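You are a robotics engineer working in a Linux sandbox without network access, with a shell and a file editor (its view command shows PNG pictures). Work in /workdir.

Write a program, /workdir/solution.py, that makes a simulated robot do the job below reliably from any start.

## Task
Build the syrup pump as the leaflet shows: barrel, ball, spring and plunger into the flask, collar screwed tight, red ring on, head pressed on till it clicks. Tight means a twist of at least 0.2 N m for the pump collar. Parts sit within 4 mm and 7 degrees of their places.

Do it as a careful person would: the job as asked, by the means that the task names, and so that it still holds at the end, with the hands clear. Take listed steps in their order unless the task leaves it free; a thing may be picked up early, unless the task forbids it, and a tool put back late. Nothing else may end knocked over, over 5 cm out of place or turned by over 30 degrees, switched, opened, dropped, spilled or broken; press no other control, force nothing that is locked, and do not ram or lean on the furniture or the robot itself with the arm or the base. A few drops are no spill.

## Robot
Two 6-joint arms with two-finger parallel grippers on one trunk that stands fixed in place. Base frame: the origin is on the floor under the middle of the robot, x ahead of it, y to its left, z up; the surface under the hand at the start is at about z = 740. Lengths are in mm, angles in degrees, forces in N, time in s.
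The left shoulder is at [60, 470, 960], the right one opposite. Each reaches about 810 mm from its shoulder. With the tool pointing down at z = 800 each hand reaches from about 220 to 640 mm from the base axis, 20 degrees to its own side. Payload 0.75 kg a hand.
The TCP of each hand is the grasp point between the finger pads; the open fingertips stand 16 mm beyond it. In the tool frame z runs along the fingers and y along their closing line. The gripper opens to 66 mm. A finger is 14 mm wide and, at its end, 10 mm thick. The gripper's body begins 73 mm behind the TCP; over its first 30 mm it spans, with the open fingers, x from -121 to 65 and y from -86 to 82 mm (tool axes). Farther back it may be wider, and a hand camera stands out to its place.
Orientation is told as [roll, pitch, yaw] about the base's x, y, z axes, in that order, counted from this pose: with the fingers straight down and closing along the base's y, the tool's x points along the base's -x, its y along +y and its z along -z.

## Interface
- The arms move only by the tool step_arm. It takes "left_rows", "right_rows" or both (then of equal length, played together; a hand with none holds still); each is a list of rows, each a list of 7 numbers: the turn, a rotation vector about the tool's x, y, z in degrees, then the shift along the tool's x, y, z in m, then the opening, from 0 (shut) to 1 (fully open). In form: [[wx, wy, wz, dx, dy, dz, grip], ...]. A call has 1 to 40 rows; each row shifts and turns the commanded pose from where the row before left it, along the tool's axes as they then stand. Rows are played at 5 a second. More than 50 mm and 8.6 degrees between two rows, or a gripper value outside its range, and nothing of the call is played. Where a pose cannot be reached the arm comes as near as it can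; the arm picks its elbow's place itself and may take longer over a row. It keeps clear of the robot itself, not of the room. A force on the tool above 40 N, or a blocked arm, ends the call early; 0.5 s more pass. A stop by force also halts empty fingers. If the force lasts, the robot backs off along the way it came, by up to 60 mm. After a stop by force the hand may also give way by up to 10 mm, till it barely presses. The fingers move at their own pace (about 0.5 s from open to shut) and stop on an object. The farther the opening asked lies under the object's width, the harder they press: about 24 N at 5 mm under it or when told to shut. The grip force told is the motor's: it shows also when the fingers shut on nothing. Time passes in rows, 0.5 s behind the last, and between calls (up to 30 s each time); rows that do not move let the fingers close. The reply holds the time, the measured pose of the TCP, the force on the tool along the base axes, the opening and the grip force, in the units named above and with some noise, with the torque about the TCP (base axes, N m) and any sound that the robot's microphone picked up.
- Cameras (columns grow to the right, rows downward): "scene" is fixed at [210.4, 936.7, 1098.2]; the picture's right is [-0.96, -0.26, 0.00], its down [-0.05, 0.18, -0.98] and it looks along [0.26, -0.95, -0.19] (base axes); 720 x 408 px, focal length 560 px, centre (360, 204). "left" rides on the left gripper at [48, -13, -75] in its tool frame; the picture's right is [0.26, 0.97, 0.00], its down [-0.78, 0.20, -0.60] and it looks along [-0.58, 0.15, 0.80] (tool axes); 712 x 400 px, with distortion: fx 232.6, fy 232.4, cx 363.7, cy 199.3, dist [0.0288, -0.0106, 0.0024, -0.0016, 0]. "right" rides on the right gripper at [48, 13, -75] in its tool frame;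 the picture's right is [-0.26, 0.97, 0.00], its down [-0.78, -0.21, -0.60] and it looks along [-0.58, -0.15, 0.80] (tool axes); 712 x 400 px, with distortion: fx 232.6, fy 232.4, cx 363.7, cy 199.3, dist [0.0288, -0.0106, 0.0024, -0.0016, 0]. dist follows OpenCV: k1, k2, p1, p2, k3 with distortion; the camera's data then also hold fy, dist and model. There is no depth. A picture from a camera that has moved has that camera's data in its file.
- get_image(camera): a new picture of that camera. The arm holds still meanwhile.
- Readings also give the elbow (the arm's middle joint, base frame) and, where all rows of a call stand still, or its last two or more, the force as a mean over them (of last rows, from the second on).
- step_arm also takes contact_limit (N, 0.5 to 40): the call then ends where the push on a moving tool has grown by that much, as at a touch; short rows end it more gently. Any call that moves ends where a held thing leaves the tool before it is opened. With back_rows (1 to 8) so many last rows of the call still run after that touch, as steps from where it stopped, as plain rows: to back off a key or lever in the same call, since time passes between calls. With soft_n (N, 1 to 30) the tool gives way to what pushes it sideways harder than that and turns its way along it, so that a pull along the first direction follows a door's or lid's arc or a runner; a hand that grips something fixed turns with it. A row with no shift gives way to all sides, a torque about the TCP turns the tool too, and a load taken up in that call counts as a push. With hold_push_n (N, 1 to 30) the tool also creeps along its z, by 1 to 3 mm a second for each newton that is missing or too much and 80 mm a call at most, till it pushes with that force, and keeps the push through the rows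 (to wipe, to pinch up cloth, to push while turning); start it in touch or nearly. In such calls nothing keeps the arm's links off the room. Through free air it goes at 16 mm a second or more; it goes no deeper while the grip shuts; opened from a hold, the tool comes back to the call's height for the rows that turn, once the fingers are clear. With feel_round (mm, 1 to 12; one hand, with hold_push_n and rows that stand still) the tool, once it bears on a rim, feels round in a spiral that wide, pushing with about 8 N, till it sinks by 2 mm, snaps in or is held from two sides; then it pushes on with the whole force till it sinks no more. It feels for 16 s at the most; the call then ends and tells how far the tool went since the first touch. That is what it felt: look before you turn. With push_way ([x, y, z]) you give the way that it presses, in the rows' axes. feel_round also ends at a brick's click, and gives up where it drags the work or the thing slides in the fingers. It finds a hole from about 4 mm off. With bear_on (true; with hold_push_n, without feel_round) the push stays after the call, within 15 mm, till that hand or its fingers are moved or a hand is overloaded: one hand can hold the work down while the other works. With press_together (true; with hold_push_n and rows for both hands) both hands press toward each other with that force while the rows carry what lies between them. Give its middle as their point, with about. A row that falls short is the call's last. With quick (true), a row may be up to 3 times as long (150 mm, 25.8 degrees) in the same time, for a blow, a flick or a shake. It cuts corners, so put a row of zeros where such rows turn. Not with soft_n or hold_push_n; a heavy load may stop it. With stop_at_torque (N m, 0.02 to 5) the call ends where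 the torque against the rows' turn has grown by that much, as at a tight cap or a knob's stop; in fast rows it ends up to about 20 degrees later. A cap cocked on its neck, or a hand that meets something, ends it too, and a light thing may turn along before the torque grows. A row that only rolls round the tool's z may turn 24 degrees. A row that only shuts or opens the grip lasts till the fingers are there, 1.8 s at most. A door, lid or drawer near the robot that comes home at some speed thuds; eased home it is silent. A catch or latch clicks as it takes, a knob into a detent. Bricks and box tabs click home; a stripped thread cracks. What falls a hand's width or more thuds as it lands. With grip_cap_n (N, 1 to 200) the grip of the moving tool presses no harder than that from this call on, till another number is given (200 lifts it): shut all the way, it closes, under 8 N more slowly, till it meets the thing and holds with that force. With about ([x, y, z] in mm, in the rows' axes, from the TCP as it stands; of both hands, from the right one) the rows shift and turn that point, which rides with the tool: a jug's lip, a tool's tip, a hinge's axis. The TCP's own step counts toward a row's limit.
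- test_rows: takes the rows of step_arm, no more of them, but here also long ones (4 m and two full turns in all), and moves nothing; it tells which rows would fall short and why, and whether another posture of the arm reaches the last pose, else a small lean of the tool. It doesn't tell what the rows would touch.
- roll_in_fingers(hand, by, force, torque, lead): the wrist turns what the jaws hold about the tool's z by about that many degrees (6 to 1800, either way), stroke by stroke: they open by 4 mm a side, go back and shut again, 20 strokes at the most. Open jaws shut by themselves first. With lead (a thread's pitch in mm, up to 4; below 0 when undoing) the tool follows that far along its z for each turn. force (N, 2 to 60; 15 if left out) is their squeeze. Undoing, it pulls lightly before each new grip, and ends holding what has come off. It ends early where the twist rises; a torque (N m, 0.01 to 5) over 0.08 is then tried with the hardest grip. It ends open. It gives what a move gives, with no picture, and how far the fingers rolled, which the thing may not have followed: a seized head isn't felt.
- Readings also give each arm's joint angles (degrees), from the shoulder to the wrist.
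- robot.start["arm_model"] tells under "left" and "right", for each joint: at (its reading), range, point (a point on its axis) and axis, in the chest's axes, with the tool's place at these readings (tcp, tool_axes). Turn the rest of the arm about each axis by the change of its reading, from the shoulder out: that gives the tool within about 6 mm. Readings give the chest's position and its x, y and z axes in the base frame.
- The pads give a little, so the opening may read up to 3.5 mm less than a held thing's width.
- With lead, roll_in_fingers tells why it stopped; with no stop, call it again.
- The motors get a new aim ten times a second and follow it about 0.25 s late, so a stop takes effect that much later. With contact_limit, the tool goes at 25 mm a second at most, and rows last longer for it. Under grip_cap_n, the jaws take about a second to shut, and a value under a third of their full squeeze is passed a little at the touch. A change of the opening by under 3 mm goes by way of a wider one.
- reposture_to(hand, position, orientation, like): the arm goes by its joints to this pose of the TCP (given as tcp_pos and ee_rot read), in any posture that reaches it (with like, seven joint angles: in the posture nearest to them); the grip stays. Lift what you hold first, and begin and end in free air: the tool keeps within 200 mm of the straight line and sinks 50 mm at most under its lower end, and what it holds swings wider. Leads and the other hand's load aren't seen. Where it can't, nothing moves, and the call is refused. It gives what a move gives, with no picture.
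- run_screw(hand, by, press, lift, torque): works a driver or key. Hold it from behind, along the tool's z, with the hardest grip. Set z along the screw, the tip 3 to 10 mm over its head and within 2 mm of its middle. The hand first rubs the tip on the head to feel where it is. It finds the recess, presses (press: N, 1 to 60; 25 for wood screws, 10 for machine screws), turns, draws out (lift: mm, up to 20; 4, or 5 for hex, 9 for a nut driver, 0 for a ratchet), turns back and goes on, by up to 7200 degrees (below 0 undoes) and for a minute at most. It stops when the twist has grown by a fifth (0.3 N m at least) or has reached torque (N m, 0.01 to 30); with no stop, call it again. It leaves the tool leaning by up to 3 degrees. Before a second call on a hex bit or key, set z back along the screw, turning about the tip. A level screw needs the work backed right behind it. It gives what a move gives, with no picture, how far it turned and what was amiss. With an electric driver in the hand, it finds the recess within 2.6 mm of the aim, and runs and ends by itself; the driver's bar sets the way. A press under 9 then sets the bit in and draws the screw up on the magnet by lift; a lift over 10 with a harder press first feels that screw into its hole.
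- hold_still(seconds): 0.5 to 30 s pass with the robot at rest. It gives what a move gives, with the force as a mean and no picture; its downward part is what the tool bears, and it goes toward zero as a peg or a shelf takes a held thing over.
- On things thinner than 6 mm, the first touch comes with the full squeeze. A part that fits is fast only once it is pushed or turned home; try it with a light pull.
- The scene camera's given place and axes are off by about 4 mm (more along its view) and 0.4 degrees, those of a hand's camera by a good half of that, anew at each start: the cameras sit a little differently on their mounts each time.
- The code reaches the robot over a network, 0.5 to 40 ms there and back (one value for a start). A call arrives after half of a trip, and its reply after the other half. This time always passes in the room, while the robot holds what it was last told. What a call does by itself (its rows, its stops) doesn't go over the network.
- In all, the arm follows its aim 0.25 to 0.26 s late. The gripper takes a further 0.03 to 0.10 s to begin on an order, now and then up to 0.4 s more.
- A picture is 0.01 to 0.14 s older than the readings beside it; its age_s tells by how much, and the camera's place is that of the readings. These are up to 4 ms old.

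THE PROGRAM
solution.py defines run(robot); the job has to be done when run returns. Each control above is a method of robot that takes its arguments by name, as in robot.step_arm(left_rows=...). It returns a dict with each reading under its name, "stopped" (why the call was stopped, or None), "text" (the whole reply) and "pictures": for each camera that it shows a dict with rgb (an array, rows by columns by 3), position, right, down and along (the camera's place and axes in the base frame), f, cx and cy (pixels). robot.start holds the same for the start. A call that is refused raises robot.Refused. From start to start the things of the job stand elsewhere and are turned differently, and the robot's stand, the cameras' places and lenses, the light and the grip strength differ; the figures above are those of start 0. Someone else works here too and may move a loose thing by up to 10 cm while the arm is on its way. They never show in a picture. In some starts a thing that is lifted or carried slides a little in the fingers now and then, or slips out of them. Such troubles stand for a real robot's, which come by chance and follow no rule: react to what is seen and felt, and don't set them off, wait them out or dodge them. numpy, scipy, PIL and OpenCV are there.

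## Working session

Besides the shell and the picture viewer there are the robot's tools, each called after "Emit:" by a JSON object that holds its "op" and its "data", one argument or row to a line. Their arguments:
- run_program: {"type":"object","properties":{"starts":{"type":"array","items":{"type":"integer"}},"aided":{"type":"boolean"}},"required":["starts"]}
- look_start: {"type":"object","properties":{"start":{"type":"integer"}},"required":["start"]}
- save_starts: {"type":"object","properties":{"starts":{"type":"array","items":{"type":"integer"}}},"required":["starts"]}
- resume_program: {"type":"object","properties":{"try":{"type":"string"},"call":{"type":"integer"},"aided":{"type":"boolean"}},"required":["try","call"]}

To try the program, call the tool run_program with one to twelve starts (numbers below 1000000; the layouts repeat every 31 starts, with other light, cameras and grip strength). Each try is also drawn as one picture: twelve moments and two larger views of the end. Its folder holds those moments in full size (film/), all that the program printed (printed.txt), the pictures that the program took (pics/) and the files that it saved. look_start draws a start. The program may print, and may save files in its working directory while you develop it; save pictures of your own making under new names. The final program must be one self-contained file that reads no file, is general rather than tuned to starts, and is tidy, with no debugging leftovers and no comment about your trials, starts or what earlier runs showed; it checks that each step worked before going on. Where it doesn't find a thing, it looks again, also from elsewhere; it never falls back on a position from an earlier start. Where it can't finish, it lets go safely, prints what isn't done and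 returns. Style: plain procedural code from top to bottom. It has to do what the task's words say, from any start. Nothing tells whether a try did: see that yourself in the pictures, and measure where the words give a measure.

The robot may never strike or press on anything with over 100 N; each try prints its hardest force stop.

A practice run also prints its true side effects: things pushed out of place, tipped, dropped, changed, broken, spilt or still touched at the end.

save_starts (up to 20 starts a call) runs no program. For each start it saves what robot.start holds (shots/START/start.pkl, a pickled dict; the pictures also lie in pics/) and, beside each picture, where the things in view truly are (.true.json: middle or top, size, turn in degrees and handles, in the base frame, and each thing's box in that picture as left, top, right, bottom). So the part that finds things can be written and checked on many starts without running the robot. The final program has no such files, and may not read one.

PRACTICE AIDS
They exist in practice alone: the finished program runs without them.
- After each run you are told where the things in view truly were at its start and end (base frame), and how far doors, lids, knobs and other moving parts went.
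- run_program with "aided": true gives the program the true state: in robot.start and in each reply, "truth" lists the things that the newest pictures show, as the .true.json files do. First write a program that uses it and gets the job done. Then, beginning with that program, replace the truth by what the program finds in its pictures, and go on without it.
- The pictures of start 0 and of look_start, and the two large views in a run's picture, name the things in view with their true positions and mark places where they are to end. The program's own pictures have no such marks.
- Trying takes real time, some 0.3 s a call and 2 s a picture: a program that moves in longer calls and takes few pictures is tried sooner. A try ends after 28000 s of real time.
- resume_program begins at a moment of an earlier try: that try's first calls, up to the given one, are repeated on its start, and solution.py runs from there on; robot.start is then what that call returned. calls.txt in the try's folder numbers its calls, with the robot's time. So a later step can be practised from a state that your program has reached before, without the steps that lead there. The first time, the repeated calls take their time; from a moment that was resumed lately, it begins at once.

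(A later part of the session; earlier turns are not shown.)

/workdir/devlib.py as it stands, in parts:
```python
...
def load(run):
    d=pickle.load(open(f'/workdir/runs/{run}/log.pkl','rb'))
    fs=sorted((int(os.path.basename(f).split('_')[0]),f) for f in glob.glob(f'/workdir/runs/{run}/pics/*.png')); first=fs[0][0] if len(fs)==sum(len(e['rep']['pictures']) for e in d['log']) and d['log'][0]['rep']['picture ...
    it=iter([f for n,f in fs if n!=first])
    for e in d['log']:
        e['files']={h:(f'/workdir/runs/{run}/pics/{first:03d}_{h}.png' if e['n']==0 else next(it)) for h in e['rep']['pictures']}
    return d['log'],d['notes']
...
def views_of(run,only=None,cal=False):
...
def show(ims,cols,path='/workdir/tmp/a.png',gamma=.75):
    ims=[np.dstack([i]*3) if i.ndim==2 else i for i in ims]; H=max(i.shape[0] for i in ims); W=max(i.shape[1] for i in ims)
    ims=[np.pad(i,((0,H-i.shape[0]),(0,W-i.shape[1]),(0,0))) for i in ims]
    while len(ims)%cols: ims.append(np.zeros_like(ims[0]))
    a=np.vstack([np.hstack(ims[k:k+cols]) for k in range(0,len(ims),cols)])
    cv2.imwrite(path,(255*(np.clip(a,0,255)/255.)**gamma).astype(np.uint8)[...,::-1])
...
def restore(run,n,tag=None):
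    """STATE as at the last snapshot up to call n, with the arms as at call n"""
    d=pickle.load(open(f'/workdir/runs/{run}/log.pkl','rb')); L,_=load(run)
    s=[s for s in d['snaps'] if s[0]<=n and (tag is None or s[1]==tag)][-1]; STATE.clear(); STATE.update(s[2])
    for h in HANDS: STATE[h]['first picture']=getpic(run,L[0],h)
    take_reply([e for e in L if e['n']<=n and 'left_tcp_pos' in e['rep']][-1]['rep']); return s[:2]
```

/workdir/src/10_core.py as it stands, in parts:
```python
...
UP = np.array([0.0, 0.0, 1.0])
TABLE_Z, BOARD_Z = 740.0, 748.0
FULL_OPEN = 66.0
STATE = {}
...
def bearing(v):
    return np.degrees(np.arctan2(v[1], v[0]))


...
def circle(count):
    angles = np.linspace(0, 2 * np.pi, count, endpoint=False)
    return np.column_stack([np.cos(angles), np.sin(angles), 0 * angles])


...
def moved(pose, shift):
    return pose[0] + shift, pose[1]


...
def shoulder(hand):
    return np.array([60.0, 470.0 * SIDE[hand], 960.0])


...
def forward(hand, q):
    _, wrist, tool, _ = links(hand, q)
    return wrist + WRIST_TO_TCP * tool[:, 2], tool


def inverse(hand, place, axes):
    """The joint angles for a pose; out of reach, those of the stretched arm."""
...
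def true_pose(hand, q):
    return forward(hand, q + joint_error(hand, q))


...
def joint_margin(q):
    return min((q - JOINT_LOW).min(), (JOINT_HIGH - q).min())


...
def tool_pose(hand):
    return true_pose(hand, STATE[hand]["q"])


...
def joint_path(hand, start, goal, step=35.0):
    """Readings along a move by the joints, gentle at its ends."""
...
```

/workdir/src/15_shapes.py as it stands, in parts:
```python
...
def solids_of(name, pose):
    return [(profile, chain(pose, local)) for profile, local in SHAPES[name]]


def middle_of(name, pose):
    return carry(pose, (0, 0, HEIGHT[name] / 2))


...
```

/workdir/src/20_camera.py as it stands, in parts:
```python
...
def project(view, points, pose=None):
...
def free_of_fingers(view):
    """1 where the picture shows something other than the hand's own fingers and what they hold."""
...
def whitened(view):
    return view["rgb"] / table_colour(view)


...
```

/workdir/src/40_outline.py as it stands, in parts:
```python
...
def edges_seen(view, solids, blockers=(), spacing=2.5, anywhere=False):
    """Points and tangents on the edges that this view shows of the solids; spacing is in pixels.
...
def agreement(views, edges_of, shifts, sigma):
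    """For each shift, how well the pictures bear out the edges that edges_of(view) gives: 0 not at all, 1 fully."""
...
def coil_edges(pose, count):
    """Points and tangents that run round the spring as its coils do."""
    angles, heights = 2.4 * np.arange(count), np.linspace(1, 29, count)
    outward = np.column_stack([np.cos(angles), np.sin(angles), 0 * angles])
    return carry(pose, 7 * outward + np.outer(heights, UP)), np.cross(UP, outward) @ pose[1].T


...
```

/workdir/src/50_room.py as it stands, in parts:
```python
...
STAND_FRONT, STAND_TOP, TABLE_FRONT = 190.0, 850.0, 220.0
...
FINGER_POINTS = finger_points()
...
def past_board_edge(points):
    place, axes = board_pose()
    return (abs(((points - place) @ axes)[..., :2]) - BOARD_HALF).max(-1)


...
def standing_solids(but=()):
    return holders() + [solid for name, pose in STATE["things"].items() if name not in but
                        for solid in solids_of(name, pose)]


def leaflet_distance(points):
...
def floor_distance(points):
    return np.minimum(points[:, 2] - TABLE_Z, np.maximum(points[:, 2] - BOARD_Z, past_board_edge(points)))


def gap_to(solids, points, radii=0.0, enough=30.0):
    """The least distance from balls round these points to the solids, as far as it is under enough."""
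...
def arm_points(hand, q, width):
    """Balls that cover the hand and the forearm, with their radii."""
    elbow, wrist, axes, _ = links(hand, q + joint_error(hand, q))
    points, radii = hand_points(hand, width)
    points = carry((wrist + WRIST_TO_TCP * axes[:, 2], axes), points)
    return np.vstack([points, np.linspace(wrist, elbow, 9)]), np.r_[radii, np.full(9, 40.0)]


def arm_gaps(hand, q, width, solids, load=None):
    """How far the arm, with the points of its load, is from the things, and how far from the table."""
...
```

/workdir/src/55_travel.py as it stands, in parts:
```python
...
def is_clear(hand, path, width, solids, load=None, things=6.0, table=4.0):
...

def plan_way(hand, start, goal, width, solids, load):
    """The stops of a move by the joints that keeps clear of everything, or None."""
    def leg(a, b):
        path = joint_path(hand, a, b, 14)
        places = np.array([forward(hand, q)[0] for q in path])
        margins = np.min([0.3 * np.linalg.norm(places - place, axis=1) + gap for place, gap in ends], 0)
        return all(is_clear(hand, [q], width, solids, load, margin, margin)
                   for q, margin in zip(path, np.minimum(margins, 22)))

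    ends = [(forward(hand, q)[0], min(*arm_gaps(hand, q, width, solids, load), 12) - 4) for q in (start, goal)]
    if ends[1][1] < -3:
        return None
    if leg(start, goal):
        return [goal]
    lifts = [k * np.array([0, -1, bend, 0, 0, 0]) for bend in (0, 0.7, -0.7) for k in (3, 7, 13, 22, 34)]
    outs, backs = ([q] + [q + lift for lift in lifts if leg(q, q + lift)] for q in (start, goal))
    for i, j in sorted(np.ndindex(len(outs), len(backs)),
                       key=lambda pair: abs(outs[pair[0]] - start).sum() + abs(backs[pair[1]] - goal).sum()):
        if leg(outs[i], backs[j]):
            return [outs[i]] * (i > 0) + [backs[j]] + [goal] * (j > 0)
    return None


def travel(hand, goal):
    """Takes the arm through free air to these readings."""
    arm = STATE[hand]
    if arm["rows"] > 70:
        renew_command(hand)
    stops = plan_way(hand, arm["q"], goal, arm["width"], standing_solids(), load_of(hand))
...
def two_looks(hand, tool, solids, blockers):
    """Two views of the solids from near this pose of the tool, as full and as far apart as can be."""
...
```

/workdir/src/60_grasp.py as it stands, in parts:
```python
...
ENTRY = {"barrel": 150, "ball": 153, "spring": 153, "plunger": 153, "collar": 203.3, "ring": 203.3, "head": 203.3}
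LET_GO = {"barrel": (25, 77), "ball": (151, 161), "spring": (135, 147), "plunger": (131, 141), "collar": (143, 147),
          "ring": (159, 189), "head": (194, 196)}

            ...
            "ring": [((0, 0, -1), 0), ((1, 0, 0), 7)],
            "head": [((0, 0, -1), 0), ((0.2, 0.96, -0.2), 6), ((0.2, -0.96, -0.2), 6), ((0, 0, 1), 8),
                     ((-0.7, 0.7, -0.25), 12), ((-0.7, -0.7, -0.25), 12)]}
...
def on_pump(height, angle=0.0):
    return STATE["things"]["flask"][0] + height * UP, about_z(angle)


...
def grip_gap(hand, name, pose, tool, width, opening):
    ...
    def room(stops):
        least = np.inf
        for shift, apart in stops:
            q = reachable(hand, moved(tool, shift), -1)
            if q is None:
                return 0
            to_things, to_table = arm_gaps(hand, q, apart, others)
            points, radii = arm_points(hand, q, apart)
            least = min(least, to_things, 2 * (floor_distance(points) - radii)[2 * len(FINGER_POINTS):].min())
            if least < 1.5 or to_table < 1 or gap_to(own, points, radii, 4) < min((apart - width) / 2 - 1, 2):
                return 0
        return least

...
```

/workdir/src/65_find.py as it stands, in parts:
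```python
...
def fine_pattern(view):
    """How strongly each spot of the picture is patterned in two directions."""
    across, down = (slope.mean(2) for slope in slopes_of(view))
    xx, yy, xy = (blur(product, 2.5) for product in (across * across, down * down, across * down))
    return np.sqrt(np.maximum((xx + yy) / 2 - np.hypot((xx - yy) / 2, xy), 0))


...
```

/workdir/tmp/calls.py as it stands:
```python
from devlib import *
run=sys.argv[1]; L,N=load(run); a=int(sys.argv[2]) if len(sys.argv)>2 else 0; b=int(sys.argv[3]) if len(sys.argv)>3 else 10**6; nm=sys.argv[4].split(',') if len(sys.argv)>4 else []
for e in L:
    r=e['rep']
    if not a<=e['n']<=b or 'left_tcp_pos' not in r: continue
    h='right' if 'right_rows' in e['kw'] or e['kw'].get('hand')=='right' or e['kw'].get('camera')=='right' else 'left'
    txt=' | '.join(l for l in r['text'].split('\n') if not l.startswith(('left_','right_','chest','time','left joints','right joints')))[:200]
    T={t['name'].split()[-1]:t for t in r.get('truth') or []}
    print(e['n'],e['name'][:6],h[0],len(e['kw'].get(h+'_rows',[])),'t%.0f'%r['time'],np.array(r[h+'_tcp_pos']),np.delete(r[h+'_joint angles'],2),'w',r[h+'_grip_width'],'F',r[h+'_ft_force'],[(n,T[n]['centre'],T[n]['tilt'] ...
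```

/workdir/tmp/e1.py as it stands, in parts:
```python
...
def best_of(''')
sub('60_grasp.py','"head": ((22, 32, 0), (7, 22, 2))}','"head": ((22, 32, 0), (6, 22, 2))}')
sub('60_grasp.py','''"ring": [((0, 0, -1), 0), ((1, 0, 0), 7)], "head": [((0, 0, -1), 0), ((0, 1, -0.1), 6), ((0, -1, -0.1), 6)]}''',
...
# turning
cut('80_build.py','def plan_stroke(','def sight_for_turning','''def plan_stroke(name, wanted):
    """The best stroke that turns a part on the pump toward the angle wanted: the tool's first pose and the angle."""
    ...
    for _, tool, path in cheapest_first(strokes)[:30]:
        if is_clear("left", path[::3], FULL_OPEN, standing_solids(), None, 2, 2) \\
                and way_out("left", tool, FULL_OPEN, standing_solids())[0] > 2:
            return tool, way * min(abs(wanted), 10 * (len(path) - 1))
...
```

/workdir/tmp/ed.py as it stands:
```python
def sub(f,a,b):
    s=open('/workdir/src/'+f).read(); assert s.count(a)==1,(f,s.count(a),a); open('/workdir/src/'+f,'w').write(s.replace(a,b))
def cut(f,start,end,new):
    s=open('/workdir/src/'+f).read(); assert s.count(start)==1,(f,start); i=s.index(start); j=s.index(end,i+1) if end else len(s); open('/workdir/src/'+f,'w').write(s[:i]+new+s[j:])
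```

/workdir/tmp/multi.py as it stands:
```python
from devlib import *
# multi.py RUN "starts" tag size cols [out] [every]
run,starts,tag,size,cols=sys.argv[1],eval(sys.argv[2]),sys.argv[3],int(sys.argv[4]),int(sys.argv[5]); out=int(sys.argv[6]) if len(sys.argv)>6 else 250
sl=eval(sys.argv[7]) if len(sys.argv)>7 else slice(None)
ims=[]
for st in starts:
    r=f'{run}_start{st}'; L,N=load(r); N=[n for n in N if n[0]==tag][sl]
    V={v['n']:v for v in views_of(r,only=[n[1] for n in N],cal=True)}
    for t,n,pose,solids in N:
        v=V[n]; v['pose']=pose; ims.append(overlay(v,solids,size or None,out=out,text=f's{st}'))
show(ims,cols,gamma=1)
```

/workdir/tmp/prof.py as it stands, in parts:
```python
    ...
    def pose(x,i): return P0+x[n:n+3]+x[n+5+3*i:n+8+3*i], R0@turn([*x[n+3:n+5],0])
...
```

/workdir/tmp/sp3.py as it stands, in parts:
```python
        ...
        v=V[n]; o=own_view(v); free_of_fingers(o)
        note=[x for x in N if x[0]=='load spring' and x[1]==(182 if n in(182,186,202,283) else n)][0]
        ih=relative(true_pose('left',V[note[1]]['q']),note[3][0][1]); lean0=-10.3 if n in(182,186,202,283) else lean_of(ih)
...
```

```bash
cd /workdir && ./py tmp/calls.py 028_start1 577 580 head,plunger | cut -c1-210; ./py tmp/calls.py 028_start3 466 469 head,plunger | cut -c1-210;  ./py tmp/calls.py 028_start4 558 561 head,plunger | cut -c1-210; ./py tmp/calls.py 028_start11 537 540 head,plunger | cut -c1-210; cat > tmp/t.py <<'E'
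from devlib import *
print(restore('028_start10',86)); a=STATE['left']; a['holds']=None; STATE['things']['barrel']=on_pump(15); a['width']=66
S=standing_solids(); print('gaps',arm_gaps('left',a['q'],66,S))
pts,rad=arm_points('left',a['q'],66); print('leaflet',(leaflet_distance(pts)-8-rad).min(),'stand',(np.maximum(pts[:,0]-STAND_FRONT,pts[:,2]-STAND_TOP)-rad).min(),'things',gap_to(S,pts,rad))
print(a['q'],joint_margin(a['q']))
import builtins
def travel(h,q): print('goal',q,arm_gaps('left',q,66,S),plan_way(h,a['q'],q,66,S,None))
def look(h): return None
STATE['unchecked']=['barrel']
two_looks('left',moved(tool_pose('left'),5*UP),solids_of('barrel',on_pump(15)),standing_solids(but=['barrel']))
for st,n in((3,502),(8,466),(9,579)):
    restore(f'028_start{st}',n); T=STATE['things']; print(st,T['flask'][0],bearing(T['head'][1][:,0]),bearing(T['flask'][0]-shoulder('left')))
E
./py tmp/t.py
```

```text
577 step_a l 4 t840 [428.5 173.1 984. ] [38.9 24.7 69.9  0.  86.9  5.4] w 30.2 F [6.2, -5.8, 0.8] [('head', [426.0, 195.0, 970.0], 0), ('plunger', [426.0, 176.0, 906.0], 0)] head pan, tilt: [7.2, 56.4]
578 step_a l 3 t842 [428.8 174.6 973.6] [38.8 25.  71.3 -0.2 85.5  5.4] w 30.2 F [0.4, -0.9, 1.2] [('head', [426.0, 197.0, 960.0], 0), ('plunger', [426.0, 176.0, 906.0], 0)] head pan, tilt: [7.2, 56.4]
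579 step_a l 7 t844 [429.8 173.2 965. ] [38.8 25.3 72.5 -0.1 83.7  5.4] w 30.2 F [1.1, 0.2, 3.8] [('head', [427.0, 195.0, 952.0], 0), ('plunger', [427.0, 176.0, 906.0], 1)] head pan, tilt: [7.2, 56.4]
580 step_a l 2 t844 [429.6 174.1 964.6] [38.8 25.  73.2 -0.2 83.1  5.4] w 30.2 F [5.7, -5.7, 2.7] [('head', [427.0, 196.0, 951.0], 0), ('plunger', [427.0, 177.0, 906.0], 0)] head pan, tilt: [7.2, 56.4]
466 step_a l 1 t711 [411.3 280.3 977.1] [ 26.5  -8.8 123.2   7.1  31.3 -13. ] w 30.6 F [-0.8, 0.2, -4.7] [('head', [433.0, 276.0, 962.0], 0), ('plunger', [415.0, 280.0, 906.0], 0)] 
467 step_a l 1 t712 [411.8 280.  977.4] [ 26.5  -8.8 123.2   7.1  31.2 -12.9] w 30.6 F [1.1, -0.1, -2.9] [('head', [434.0, 276.0, 962.0], 0), ('plunger', [415.0, 280.0, 906.0], 0)] 
468 step_a l 1 t713 [410.9 279.1 977.6] [ 26.5  -8.8 123.2   7.8  31.4 -13.4] w 30.6 F [-0.9, -1.8, -2.3] [('head', [433.0, 274.0, 962.0], 0), ('plunger', [415.0, 280.0, 906.0], 0)] 
469 step_a l 9 t715 [414.  278.4 968.7] [ 26.5  -7.7 124.2   8.1  28.6 -14. ] w 30.6 F [0.9, -1.1, 4.5] [('head', [436.0, 274.0, 954.0], 0), ('plunger', [416.0, 280.0, 906.0], 2)] 
558 step_a l 1 t892 [397.9 125.4 967.9] [ 46.1   7.5 104.6  -2.3  35.8   4.1] w 30.4 F [-0.4, -0.5, -2.1] [('head', [398.0, 145.0, 959.0], 1), ('plunger', [400.0, 123.0, 906.0], 0)] 
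559 step_a l 1 t893 [398.7 124.5 969.2] [ 46.1   7.4 104.6  -2.3  35.4   4.4] w 30.4 F [2.1, -2.3, -0.9] [('head', [399.0, 144.0, 960.0], 0), ('plunger', [400.0, 123.0, 906.0], 0)] 
560 step_a l 1 t893 [398.7 124.5 971.3] [ 46.1   7.2 104.6  -2.3  35.4   4.4] w 30.4 F [2.2, -2.3, -2.6] [('head', [399.0, 144.0, 962.0], 0), ('plunger', [400.0, 123.0, 906.0], 0)] 
561 step_a l 9 t896 [398.  123.1 963. ] [ 46.1   7.7 105.7  -1.8  33.2   4.2] w 30.4 F [1.2, -1.5, 3.8] [('head', [399.0, 143.0, 954.0], 1), ('plunger', [399.0, 123.0, 906.0], 1)] 
537 step_a l 1 t816 [507.2 153.5 973.2] [35.3 39.2 47.5 -0.1 89.7  2. ] w 30.5 F [-3.9, 0.4, 0.8] [('head', [494.0, 171.0, 960.0], 0), ('plunger', [505.0, 153.0, 906.0], 0)] 
538 step_a l 1 t816 [506.2 153.7 975.6] [35.3 39.2 46.9  0.  90.5  2. ] w 30.5 F [-8.1, 6.7, -2.3] [('head', [493.0, 171.0, 962.0], 0), ('plunger', [505.0, 153.0, 906.0], 0)] 
539 step_a l 1 t817 [508.5 152.8 975.7] [35.3 39.5 46.5 -0.2 90.2  2. ] w 30.5 F [-7.3, 5.3, -0.6] [('head', [495.0, 171.0, 962.0], 0), ('plunger', [505.0, 153.0, 906.0], 0)] 
540 step_a l 9 t819 [508.2 152.1 967.7] [35.2 38.9 49.   0.3 87.8  1.7] w 30.5 F [9.3, -5.3, 2.9] [('head', [495.0, 170.0, 954.0], 0), ('plunger', [505.0, 152.0, 906.0], 0)] 
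(71, 'pump')
gaps (np.float64(13.93729195310479), np.float64(47.53926290485367))
leaflet 194.32765865824263 stand 104.29806411404655 things 13.93729195310479
[  0.03  36.43 126.05  93.66 106.46  17.3 ] 13.543809061113294Traceback (most recent call last):
  File "/workdir/tmp/t.py", line 10, in <module>
    two_looks('left',moved(tool_pose('left'),5*UP),solids_of('barrel',on_pump(15)),standing_solids(but=['barrel']))
    ~~~~~~~~~^^^^^^^^^^^^^^^^^^^^^^^^^^^^^^^^^^^^^^^^^^^^^^^^^^^^^^^^^^^^^^^^^^^^^^^^^^^^^^^^^^^^^^^^^^^^^^^^^^^^^^
  File "/workdir/src/55_travel.py", line 143, in two_looks
    travel(hand, q)
    ~~~~~~^^^^^^^^^
  File "/workdir/src/55_travel.py", line 66, in travel
    raise Trouble(f"the {hand} arm finds no clear way")
devlib.Trouble: the left arm finds no clear way
```

```bash
cd /workdir && ./py tmp/calls.py 028_start2 480 487 head,plunger | cut -c1-210; ./py tmp/calls.py 028_start5 530 535 head,plunger | cut -c1-210;  ./py tmp/calls.py 028_start13 300 304 plunger | cut -c1-210;cat > tmp/t.py <<'E'
from devlib import *
import devlib
print(restore('028_start10',86)); a=STATE['left']; a['holds']=None; STATE['things']['barrel']=on_pump(15); a['width']=66
S=standing_solids()
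def travel(h,q): print('goal',q,tool_pose('left')[0],true_pose('left',q)[0],arm_gaps('left',q,66,S),plan_way(h,a['q'],q,66,S,None))
devlib.travel=travel; devlib.look=lambda h:None
STATE['unchecked']=['barrel']
two_looks('left',moved(tool_pose('left'),5*UP),solids_of('barrel',on_pump(15)),standing_solids(but=['barrel']))
for st,n in((3,502),(8,466),(9,579)):
    restore(f'028_start{st}',n); T=STATE['things']; print(st,T['flask'][0],bearing(T['head'][1][:,0]),bearing(T['flask'][0]-shoulder('left')))
E
./py tmp/t.py
```

```text
480 step_a l 2 t715 [312.5 289.7 966.1] [ 34.3  -6.3 115.5   2.1  70.6  -5.8] w 30.0 F [1.1, -0.7, 3.4] [('head', [319.0, 272.0, 951.0], 0), ('plunger', [314.0, 291.0, 906.0], 2)] 
481 step_a l 3 t716 [312.6 289.4 966.2] [ 34.3  -6.3 115.5   2.2  70.5  10.3] w 30.0 F [0.1, -0.3, -0.1] [('head', [325.0, 274.0, 951.0], 1), ('plunger', [314.0, 291.0, 906.0], 2)] 
482 step_a l 2 t717 [312.2 289.9 965.6] [ 34.3  -6.2 115.6   2.1  70.6  10.3] w 30.0 F [0.0, 0.1, 5.9] [('head', [324.0, 275.0, 951.0], 0), ('plunger', [313.0, 291.0, 906.0], 2)] 
483 step_a l 2 t718 [312.4 289.8 964.4] [ 34.3  -6.1 115.7   2.1  70.4  10.3] w 30.0 F [-0.5, -0.2, 8.5] [('head', [324.0, 275.0, 950.0], 0), ('plunger', [313.0, 291.0, 906.0], 2)] 
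484 step_a l 2 t718 [312.3 289.7 960.4] [ 34.3  -5.5 115.8   2.1  70.2  10.3] w 30.0 F [1.3, 0.6, 7.5] [('head', [324.0, 274.0, 946.0], 1), ('plunger', [313.0, 291.0, 906.0], 2)] heard: snap
485 step_a l 2 t720 [311.6 289.9 959.2] [ 34.3  -5.4 116.    2.2  70.2  10.3] w 30.0 F [0.0, 0.2, 12.2] [('head', [323.0, 275.0, 944.0], 1), ('plunger', [313.0, 291.0, 906.0], 2)] 
486 step_a l 1 t720 [311.4 290.  959.4] [ 34.3  -5.4 115.9   2.2  70.2  10.3] w 30.0 F [0.0, 0.5, 2.0] [('head', [323.0, 275.0, 945.0], 1), ('plunger', [313.0, 291.0, 906.0], 2)] 
487 step_a l 2 t721 [311.5 290.2 959.5] [ 34.3  -5.4 115.9   2.1  70.3  10.3] w 65.8 F [-0.2, 0.8, -0.4] [('head', [325.0, 274.0, 944.0], 1), ('plunger', [314.0, 291.0, 906.0], 2)] 
530 step_a l 18 t798 [377.1 142.  965.4] [  46.8   19.    82.4   -2.    76.3 -119.2] w 30.1 F [4.3, -3.9, 0.1] [('head', [360.0, 155.0, 951.0], 1), ('plunger', [379.0, 150.0, 906.0], 2)] 
531 step_a l 2 t799 [377.1 142.  964.8] [  46.8   19.    82.5   -2.    76.1 -119.4] w 30.1 F [2.1, -1.1, 7.7] [('head', [360.0, 155.0, 950.0], 1), ('plunger', [379.0, 150.0, 906.0], 1)] 
532 step_a l 2 t800 [376.6 142.7 963.6] [  46.8   19.2   82.5   -2.1   76.3 -119.4] w 30.1 F [-0.5, 1.2, 9.0] [('head', [360.0, 156.0, 949.0], 1), ('plunger', [378.0, 151.0, 906.0], 1)] 
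533 step_a l 2 t800 [376.4 142.9 959.5] [  46.8   19.5   82.9   -2.1   76.  -119.4] w 30.1 F [1.3, -2.1, 9.4] [('head', [359.0, 156.0, 945.0], 2), ('plunger', [378.0, 151.0, 906.0], 0)] heard: snap
534 step_a l 2 t802 [376.4 143.2 959. ] [  46.8   19.5   82.9   -2.2   76.1 -119.4] w 30.1 F [-2.2, 0.9, 12.8] [('head', [359.0, 157.0, 945.0], 2), ('plunger', [378.0, 151.0, 906.0], 0)] 
535 step_a l 1 t802 [376.4 143.1 959.3] [  46.8   19.5   82.8   -2.2   76.1 -119.4] w 30.1 F [-0.3, -0.1, 1.2] [('head', [359.0, 156.0, 945.0], 2), ('plunger', [378.0, 151.0, 906.0], 0)] 
300 step_a l 4 t442 [354.  184.  982.6] [44.2 12.1 89.2 -0.1 80.2 -0.5] w 8.4 F [3.6, -5.0, 1.3] [('plunger', [353.0, 190.0, 940.0], 2)] 
301 step_a l 4 t444 [353.7 184.1 971.6] [44.2 12.5 90.7  0.  78.3 -0.5] w 8.4 F [0.8, -1.0, 1.8] [('plunger', [353.0, 190.0, 928.0], 2)] 
302 step_a l 7 t446 [353.7 184.4 960.9] [44.2 12.9 92.2  0.  76.3 -0.5] w 8.4 F [-0.5, -0.4, 1.1] [('plunger', [353.0, 190.0, 918.0], 3)] 
303 step_a l 6 t448 [354.4 183.8 949.1] [44.2 13.6 93.6  0.  74.1 -0.5] w 8.4 F [1.5, -1.1, 10.1] [('plunger', [353.0, 189.0, 906.0], 3)] 
(71, 'pump')
goal [ -0.06  19.67 137.71  94.9  106.01  22.5 ] [378.01 280.67 937.52] [ 333.04  280.67 1002.54] (np.float64(24.834925886090115), np.float64(112.55141361397068)) None
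goal [  0.09  38.26 117.69  95.39 105.8   23.92] [378.01 280.67 937.52] [416.04 280.67 942.54] (np.float64(14.232133413344428), np.float64(52.553275840116385)) [array([  0.09,  38.26, 117.69,  95.39, 105.8 ,  23.92])]
3 [412.53 279.98 739.25] -176.4985085047663 -28.325306287077797
8 [423.87 259.3  740.25] 15.074637115568764 -30.073326113964384
9 [417.98 117.4  741.16] 120.07113295779546 -44.566628354978654
```

```bash
cd /workdir/tmp && cat > e.py <<'E'
from ed import *
# travel
cut('55_travel.py','def plan_way','def travel','''def plan_way(hand, start, goal, width, solids, load):
    """The stops of a move by the joints that keeps clear of everything, or None."""
    def leg(a, b, wide):
        path = joint_path(hand, a, b, 14)
        places = np.array([forward(hand, q)[0] for q in path])
        margins = np.min([0.3 * np.linalg.norm(places - place, axis=1) + gap for place, gap in ends], 0)
        return all(is_clear(hand, [q], width, solids, load, margin, margin)
                   for q, margin in zip(path, np.minimum(margins, wide)))

    def lifted(q, wide):
        place, axes = forward(hand, q)
        stops = [q + k * np.array([0, -1, bend, 0, 0, 0]) for bend in (0, 0.7, -0.7) for k in (3, 7, 13, 22, 34)]
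        stops += [inverse(hand, place + length * way, axes) for length in (35, 80) for way in (UP, -axes[:, 2])]
        return [q] + [stop for stop in stops if leg(q, stop, wide)]

    ends = [(forward(hand, q)[0], min(*arm_gaps(hand, q, width, solids, load), 12) - 4) for q in (start, goal)]
    for wide in (22, 9) if ends[1][1] > -3 else ():
        if leg(start, goal, wide):
            return [goal]
        outs, backs = lifted(start, wide), lifted(goal, wide)
        for i, j in sorted(np.ndindex(len(outs), len(backs)),
                           key=lambda pair: abs(outs[pair[0]] - start).sum() + abs(backs[pair[1]] - goal).sum()):
            if leg(outs[i], backs[j], wide):
                return [outs[i]] * (i > 0) + [backs[j]] + [goal] * (j > 0)
    return None


''')
# head turning
sub('80_build.py','''        if is_clear("left", path[::3], FULL_OPEN, standing_solids(), None, 2, 2) \\
''','''        if is_clear("left", path[::3], FULL_OPEN, standing_solids(but=(name,)), None, 2, 2) \\
''')
sub('60_grasp.py','((0, 0, 1), 8),','((0, 0, 1), 25),')
sub('60_grasp.py','''"barrel": (25, 77)''','''"barrel": (25, 71)''')
sub('60_grasp.py','''"collar": (143, 147)''','''"collar": (143, 145)''')
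sub('60_grasp.py','''"head": (194, 196)''','''"head": (194, 198)''')
sub('60_grasp.py','''            least = min(least, to_things, 2 * (floor_distance(points) - radii)[2 * len(FINGER_POINTS):].min())
            if least < 1.5''','''            least = min(least, to_things, 2 * (floor_distance(points) - radii)[2 * len(FINGER_POINTS):].min(),
                        past_board_edge(points[points[:, 2] < BOARD_Z + 1]).min(initial=30))
            if least < 1.5''')
E
python3 e.py; cd ..; ./py tmp/multi.py 028 "[7,4]" "part spring" 0 6 260
```

```text
(no output)
```

View /workdir/tmp/a.png

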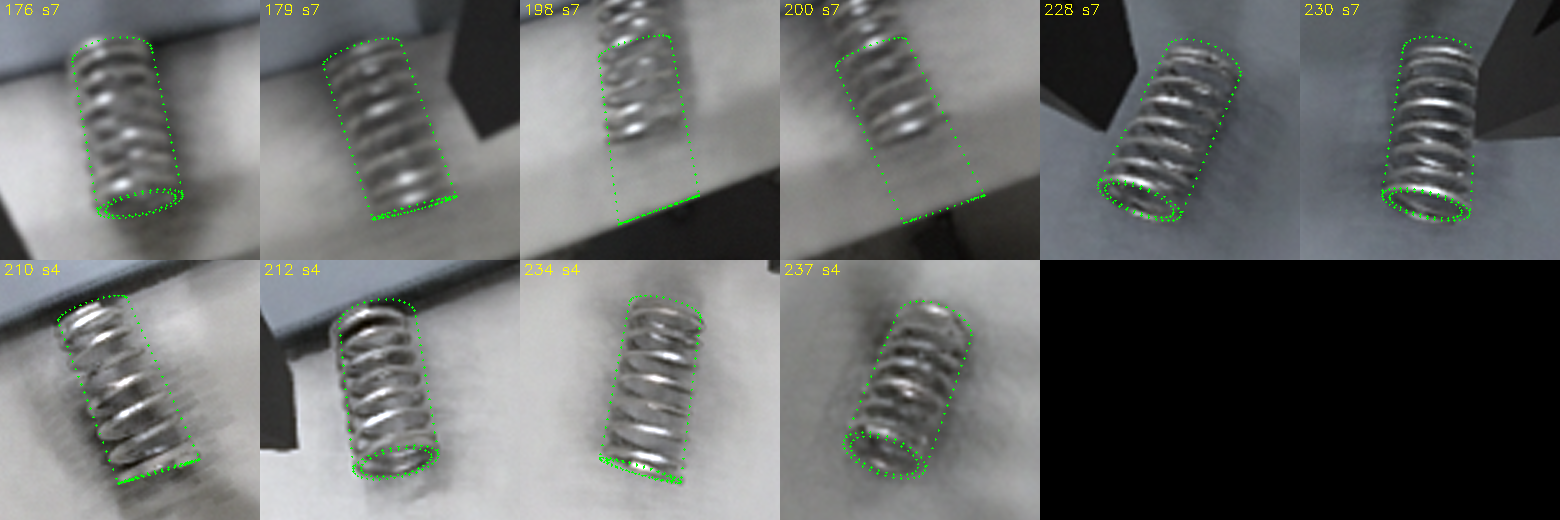

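```bash
cd /workdir && cat > tmp/t.py <<'E'
from devlib import *
def sc(views,pose,shifts,sigma,mode):
    solids=solids_of('spring',pose)
    def edges_of(view):
        p,t=edges_seen(view,solids,(),2*sigma,True)
        if mode&1:
            L=np.linalg.norm(project(view,p+.1*t)-project(view,p),axis=1); loc=(p-pose[0])@pose[1]; keep=np.hypot(loc[:,0],loc[:,1])>7; p,t=p[keep],t[keep]
        return [np.vstack(x) for x in zip((p,t),coil_edges(pose,len(p)*(2 if mode&2 else 1)))]
    return agreement(views,edges_of,shifts,sigma)
for st,k in((7,0),(7,2),(7,4),(4,0),(4,2)):
    r=f'028_start{st}'; L,N=load(r); N=[n for n in N if n[0]=='part spring'][k:k+2]
    V=views_of(r,only=[n[1] for n in N],cal=True); pose=N[0][3][0][1]
    for v,n in zip(V,N): v['pose']=n[2]
    ax=pose[1][:,2]*np.sign(pose[1][0,2]); sh=np.arange(-16,17,4)[:,None]*ax
    for sg in(3.5,1.2):
      for mode in(0,1,3): print(st,k,sg,mode,(100*sc(V,pose,sh,sg,mode)).round().astype(int))
E
./py tmp/t.py
```

```text
7 0 3.5 0 [ 8 12  9 11 12 11 10  9  8]
7 0 3.5 1 [ 8 12 10 10 11 10  8  7  6]
7 0 3.5 3 [ 9 11 11 12 13 12 10  9  7]
7 0 1.2 0 [10 19 14 16 19 17 14 13 10]
7 0 1.2 1 [11 18 15 17 18 15 12 10  8]
7 0 1.2 3 [12 16 15 17 18 17 15 12  9]
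7 2 3.5 0 [ 9  9  7  9 19 10 12 14 13]
7 2 3.5 1 [ 7  8  7  8 16 10 10 12 11]
7 2 3.5 3 [ 8 10 10 12 16 11 12 13 12]
7 2 1.2 0 [ 9 11 10 12 29 12 14 17 15]
7 2 1.2 1 [ 7 10 10 12 23 13 14 17 14]
7 2 1.2 3 [ 9 11 12 15 22 14 15 16 14]
7 4 3.5 0 [ 8  9 11 13 16 16 15 13 12]
7 4 3.5 1 [ 8  9 11 12 15 14 12 11  9]
7 4 3.5 3 [ 9 11 13 15 17 15 14 12 10]
7 4 1.2 0 [10 11 13 15 23 20 19 18 14]
7 4 1.2 1 [10 12 14 16 22 19 17 16 12]
7 4 1.2 3 [11 14 16 18 22 19 18 16 12]
4 0 3.5 0 [ 7  9 10 14 15 13 11 11  9]
4 0 3.5 1 [ 7  9 10 13 14 11  9  8  7]
4 0 3.5 3 [ 9 10 11 13 14 13 12 11 10]
4 0 1.2 0 [10 12 13 19 23 14 12 13 12]
4 0 1.2 1 [11 12 13 18 21 14 11 11 10]
4 0 1.2 3 [12 14 15 18 20 16 14 14 12]
4 2 3.5 0 [ 9  9 10 12 14 11  9  7  6]
4 2 3.5 1 [ 8  7  9 10 13 11  9  7  6]
4 2 3.5 3 [ 8  8 10 11 13 12 11  9  7]
4 2 1.2 0 [13 13 14 16 21 15 14 10  9]
4 2 1.2 1 [11 11 13 15 20 16 14 11  9]
4 2 1.2 3 [11 12 14 16 19 17 15 12 10]
```

```bash
cd /workdir && cat > tmp/t.py <<'E'
from devlib import *
ims=[]
def crop(v,im,c,size,out=170):
    u=project(v,c); z=out/(size*v['lens']['f']/((c-v['pose'][0])@v['pose'][1][:,2])); return cv2.warpAffine(im.astype(np.float32),np.array([[z,0,out/2-z*u[0]],[0,z,out/2-z*u[1]]]),(out,out),flags=cv2.INTER_CUBIC)[::-1,::-1]
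A=[];B=[]
for st,tag,k in((7,'part spring',0),(7,'part spring',2),(7,'part spring',3),(4,'part spring',0),(1,'part spring',0),(8,'part spring',1),(7,'load spring',0),(7,'load spring',1),(4,'load spring',0),(7,'load spring',3),(4,'load spring',3),(8,'load spring',0),(2,'load spring',1),(9,'load spring',1),(11,'load spring',0),(13,'load spring',0),(5,'load spring',0),(6,'load spring',1)):
    r=f'028_start{st}'; L,N=load(r); n=[n for n in N if n[0]==tag][k]
    v=views_of(r,only=[n[1]],cal=True)[0]; pose=n[3][0][1]; v['pose']=n[2]; c=middle_of('spring',pose)
    f=fine_pattern(v); P=whitened(v)*200; m=np.dstack([f/(f+.012)*free_of_fingers(v)*300]*3)
    for q in project(v,edges_seen(v,n[3])[0]): cv2.circle(m,tuple(np.round(q).astype(int).tolist()),0,(0,255,0),-1)
    A.append(crop(v,P,c,60)); B.append(crop(v,m,c,60))
show(A[:9]+B[:9]+A[9:]+B[9:],9,gamma=1)
E
./py tmp/t.py
```

```text
(no output)
```

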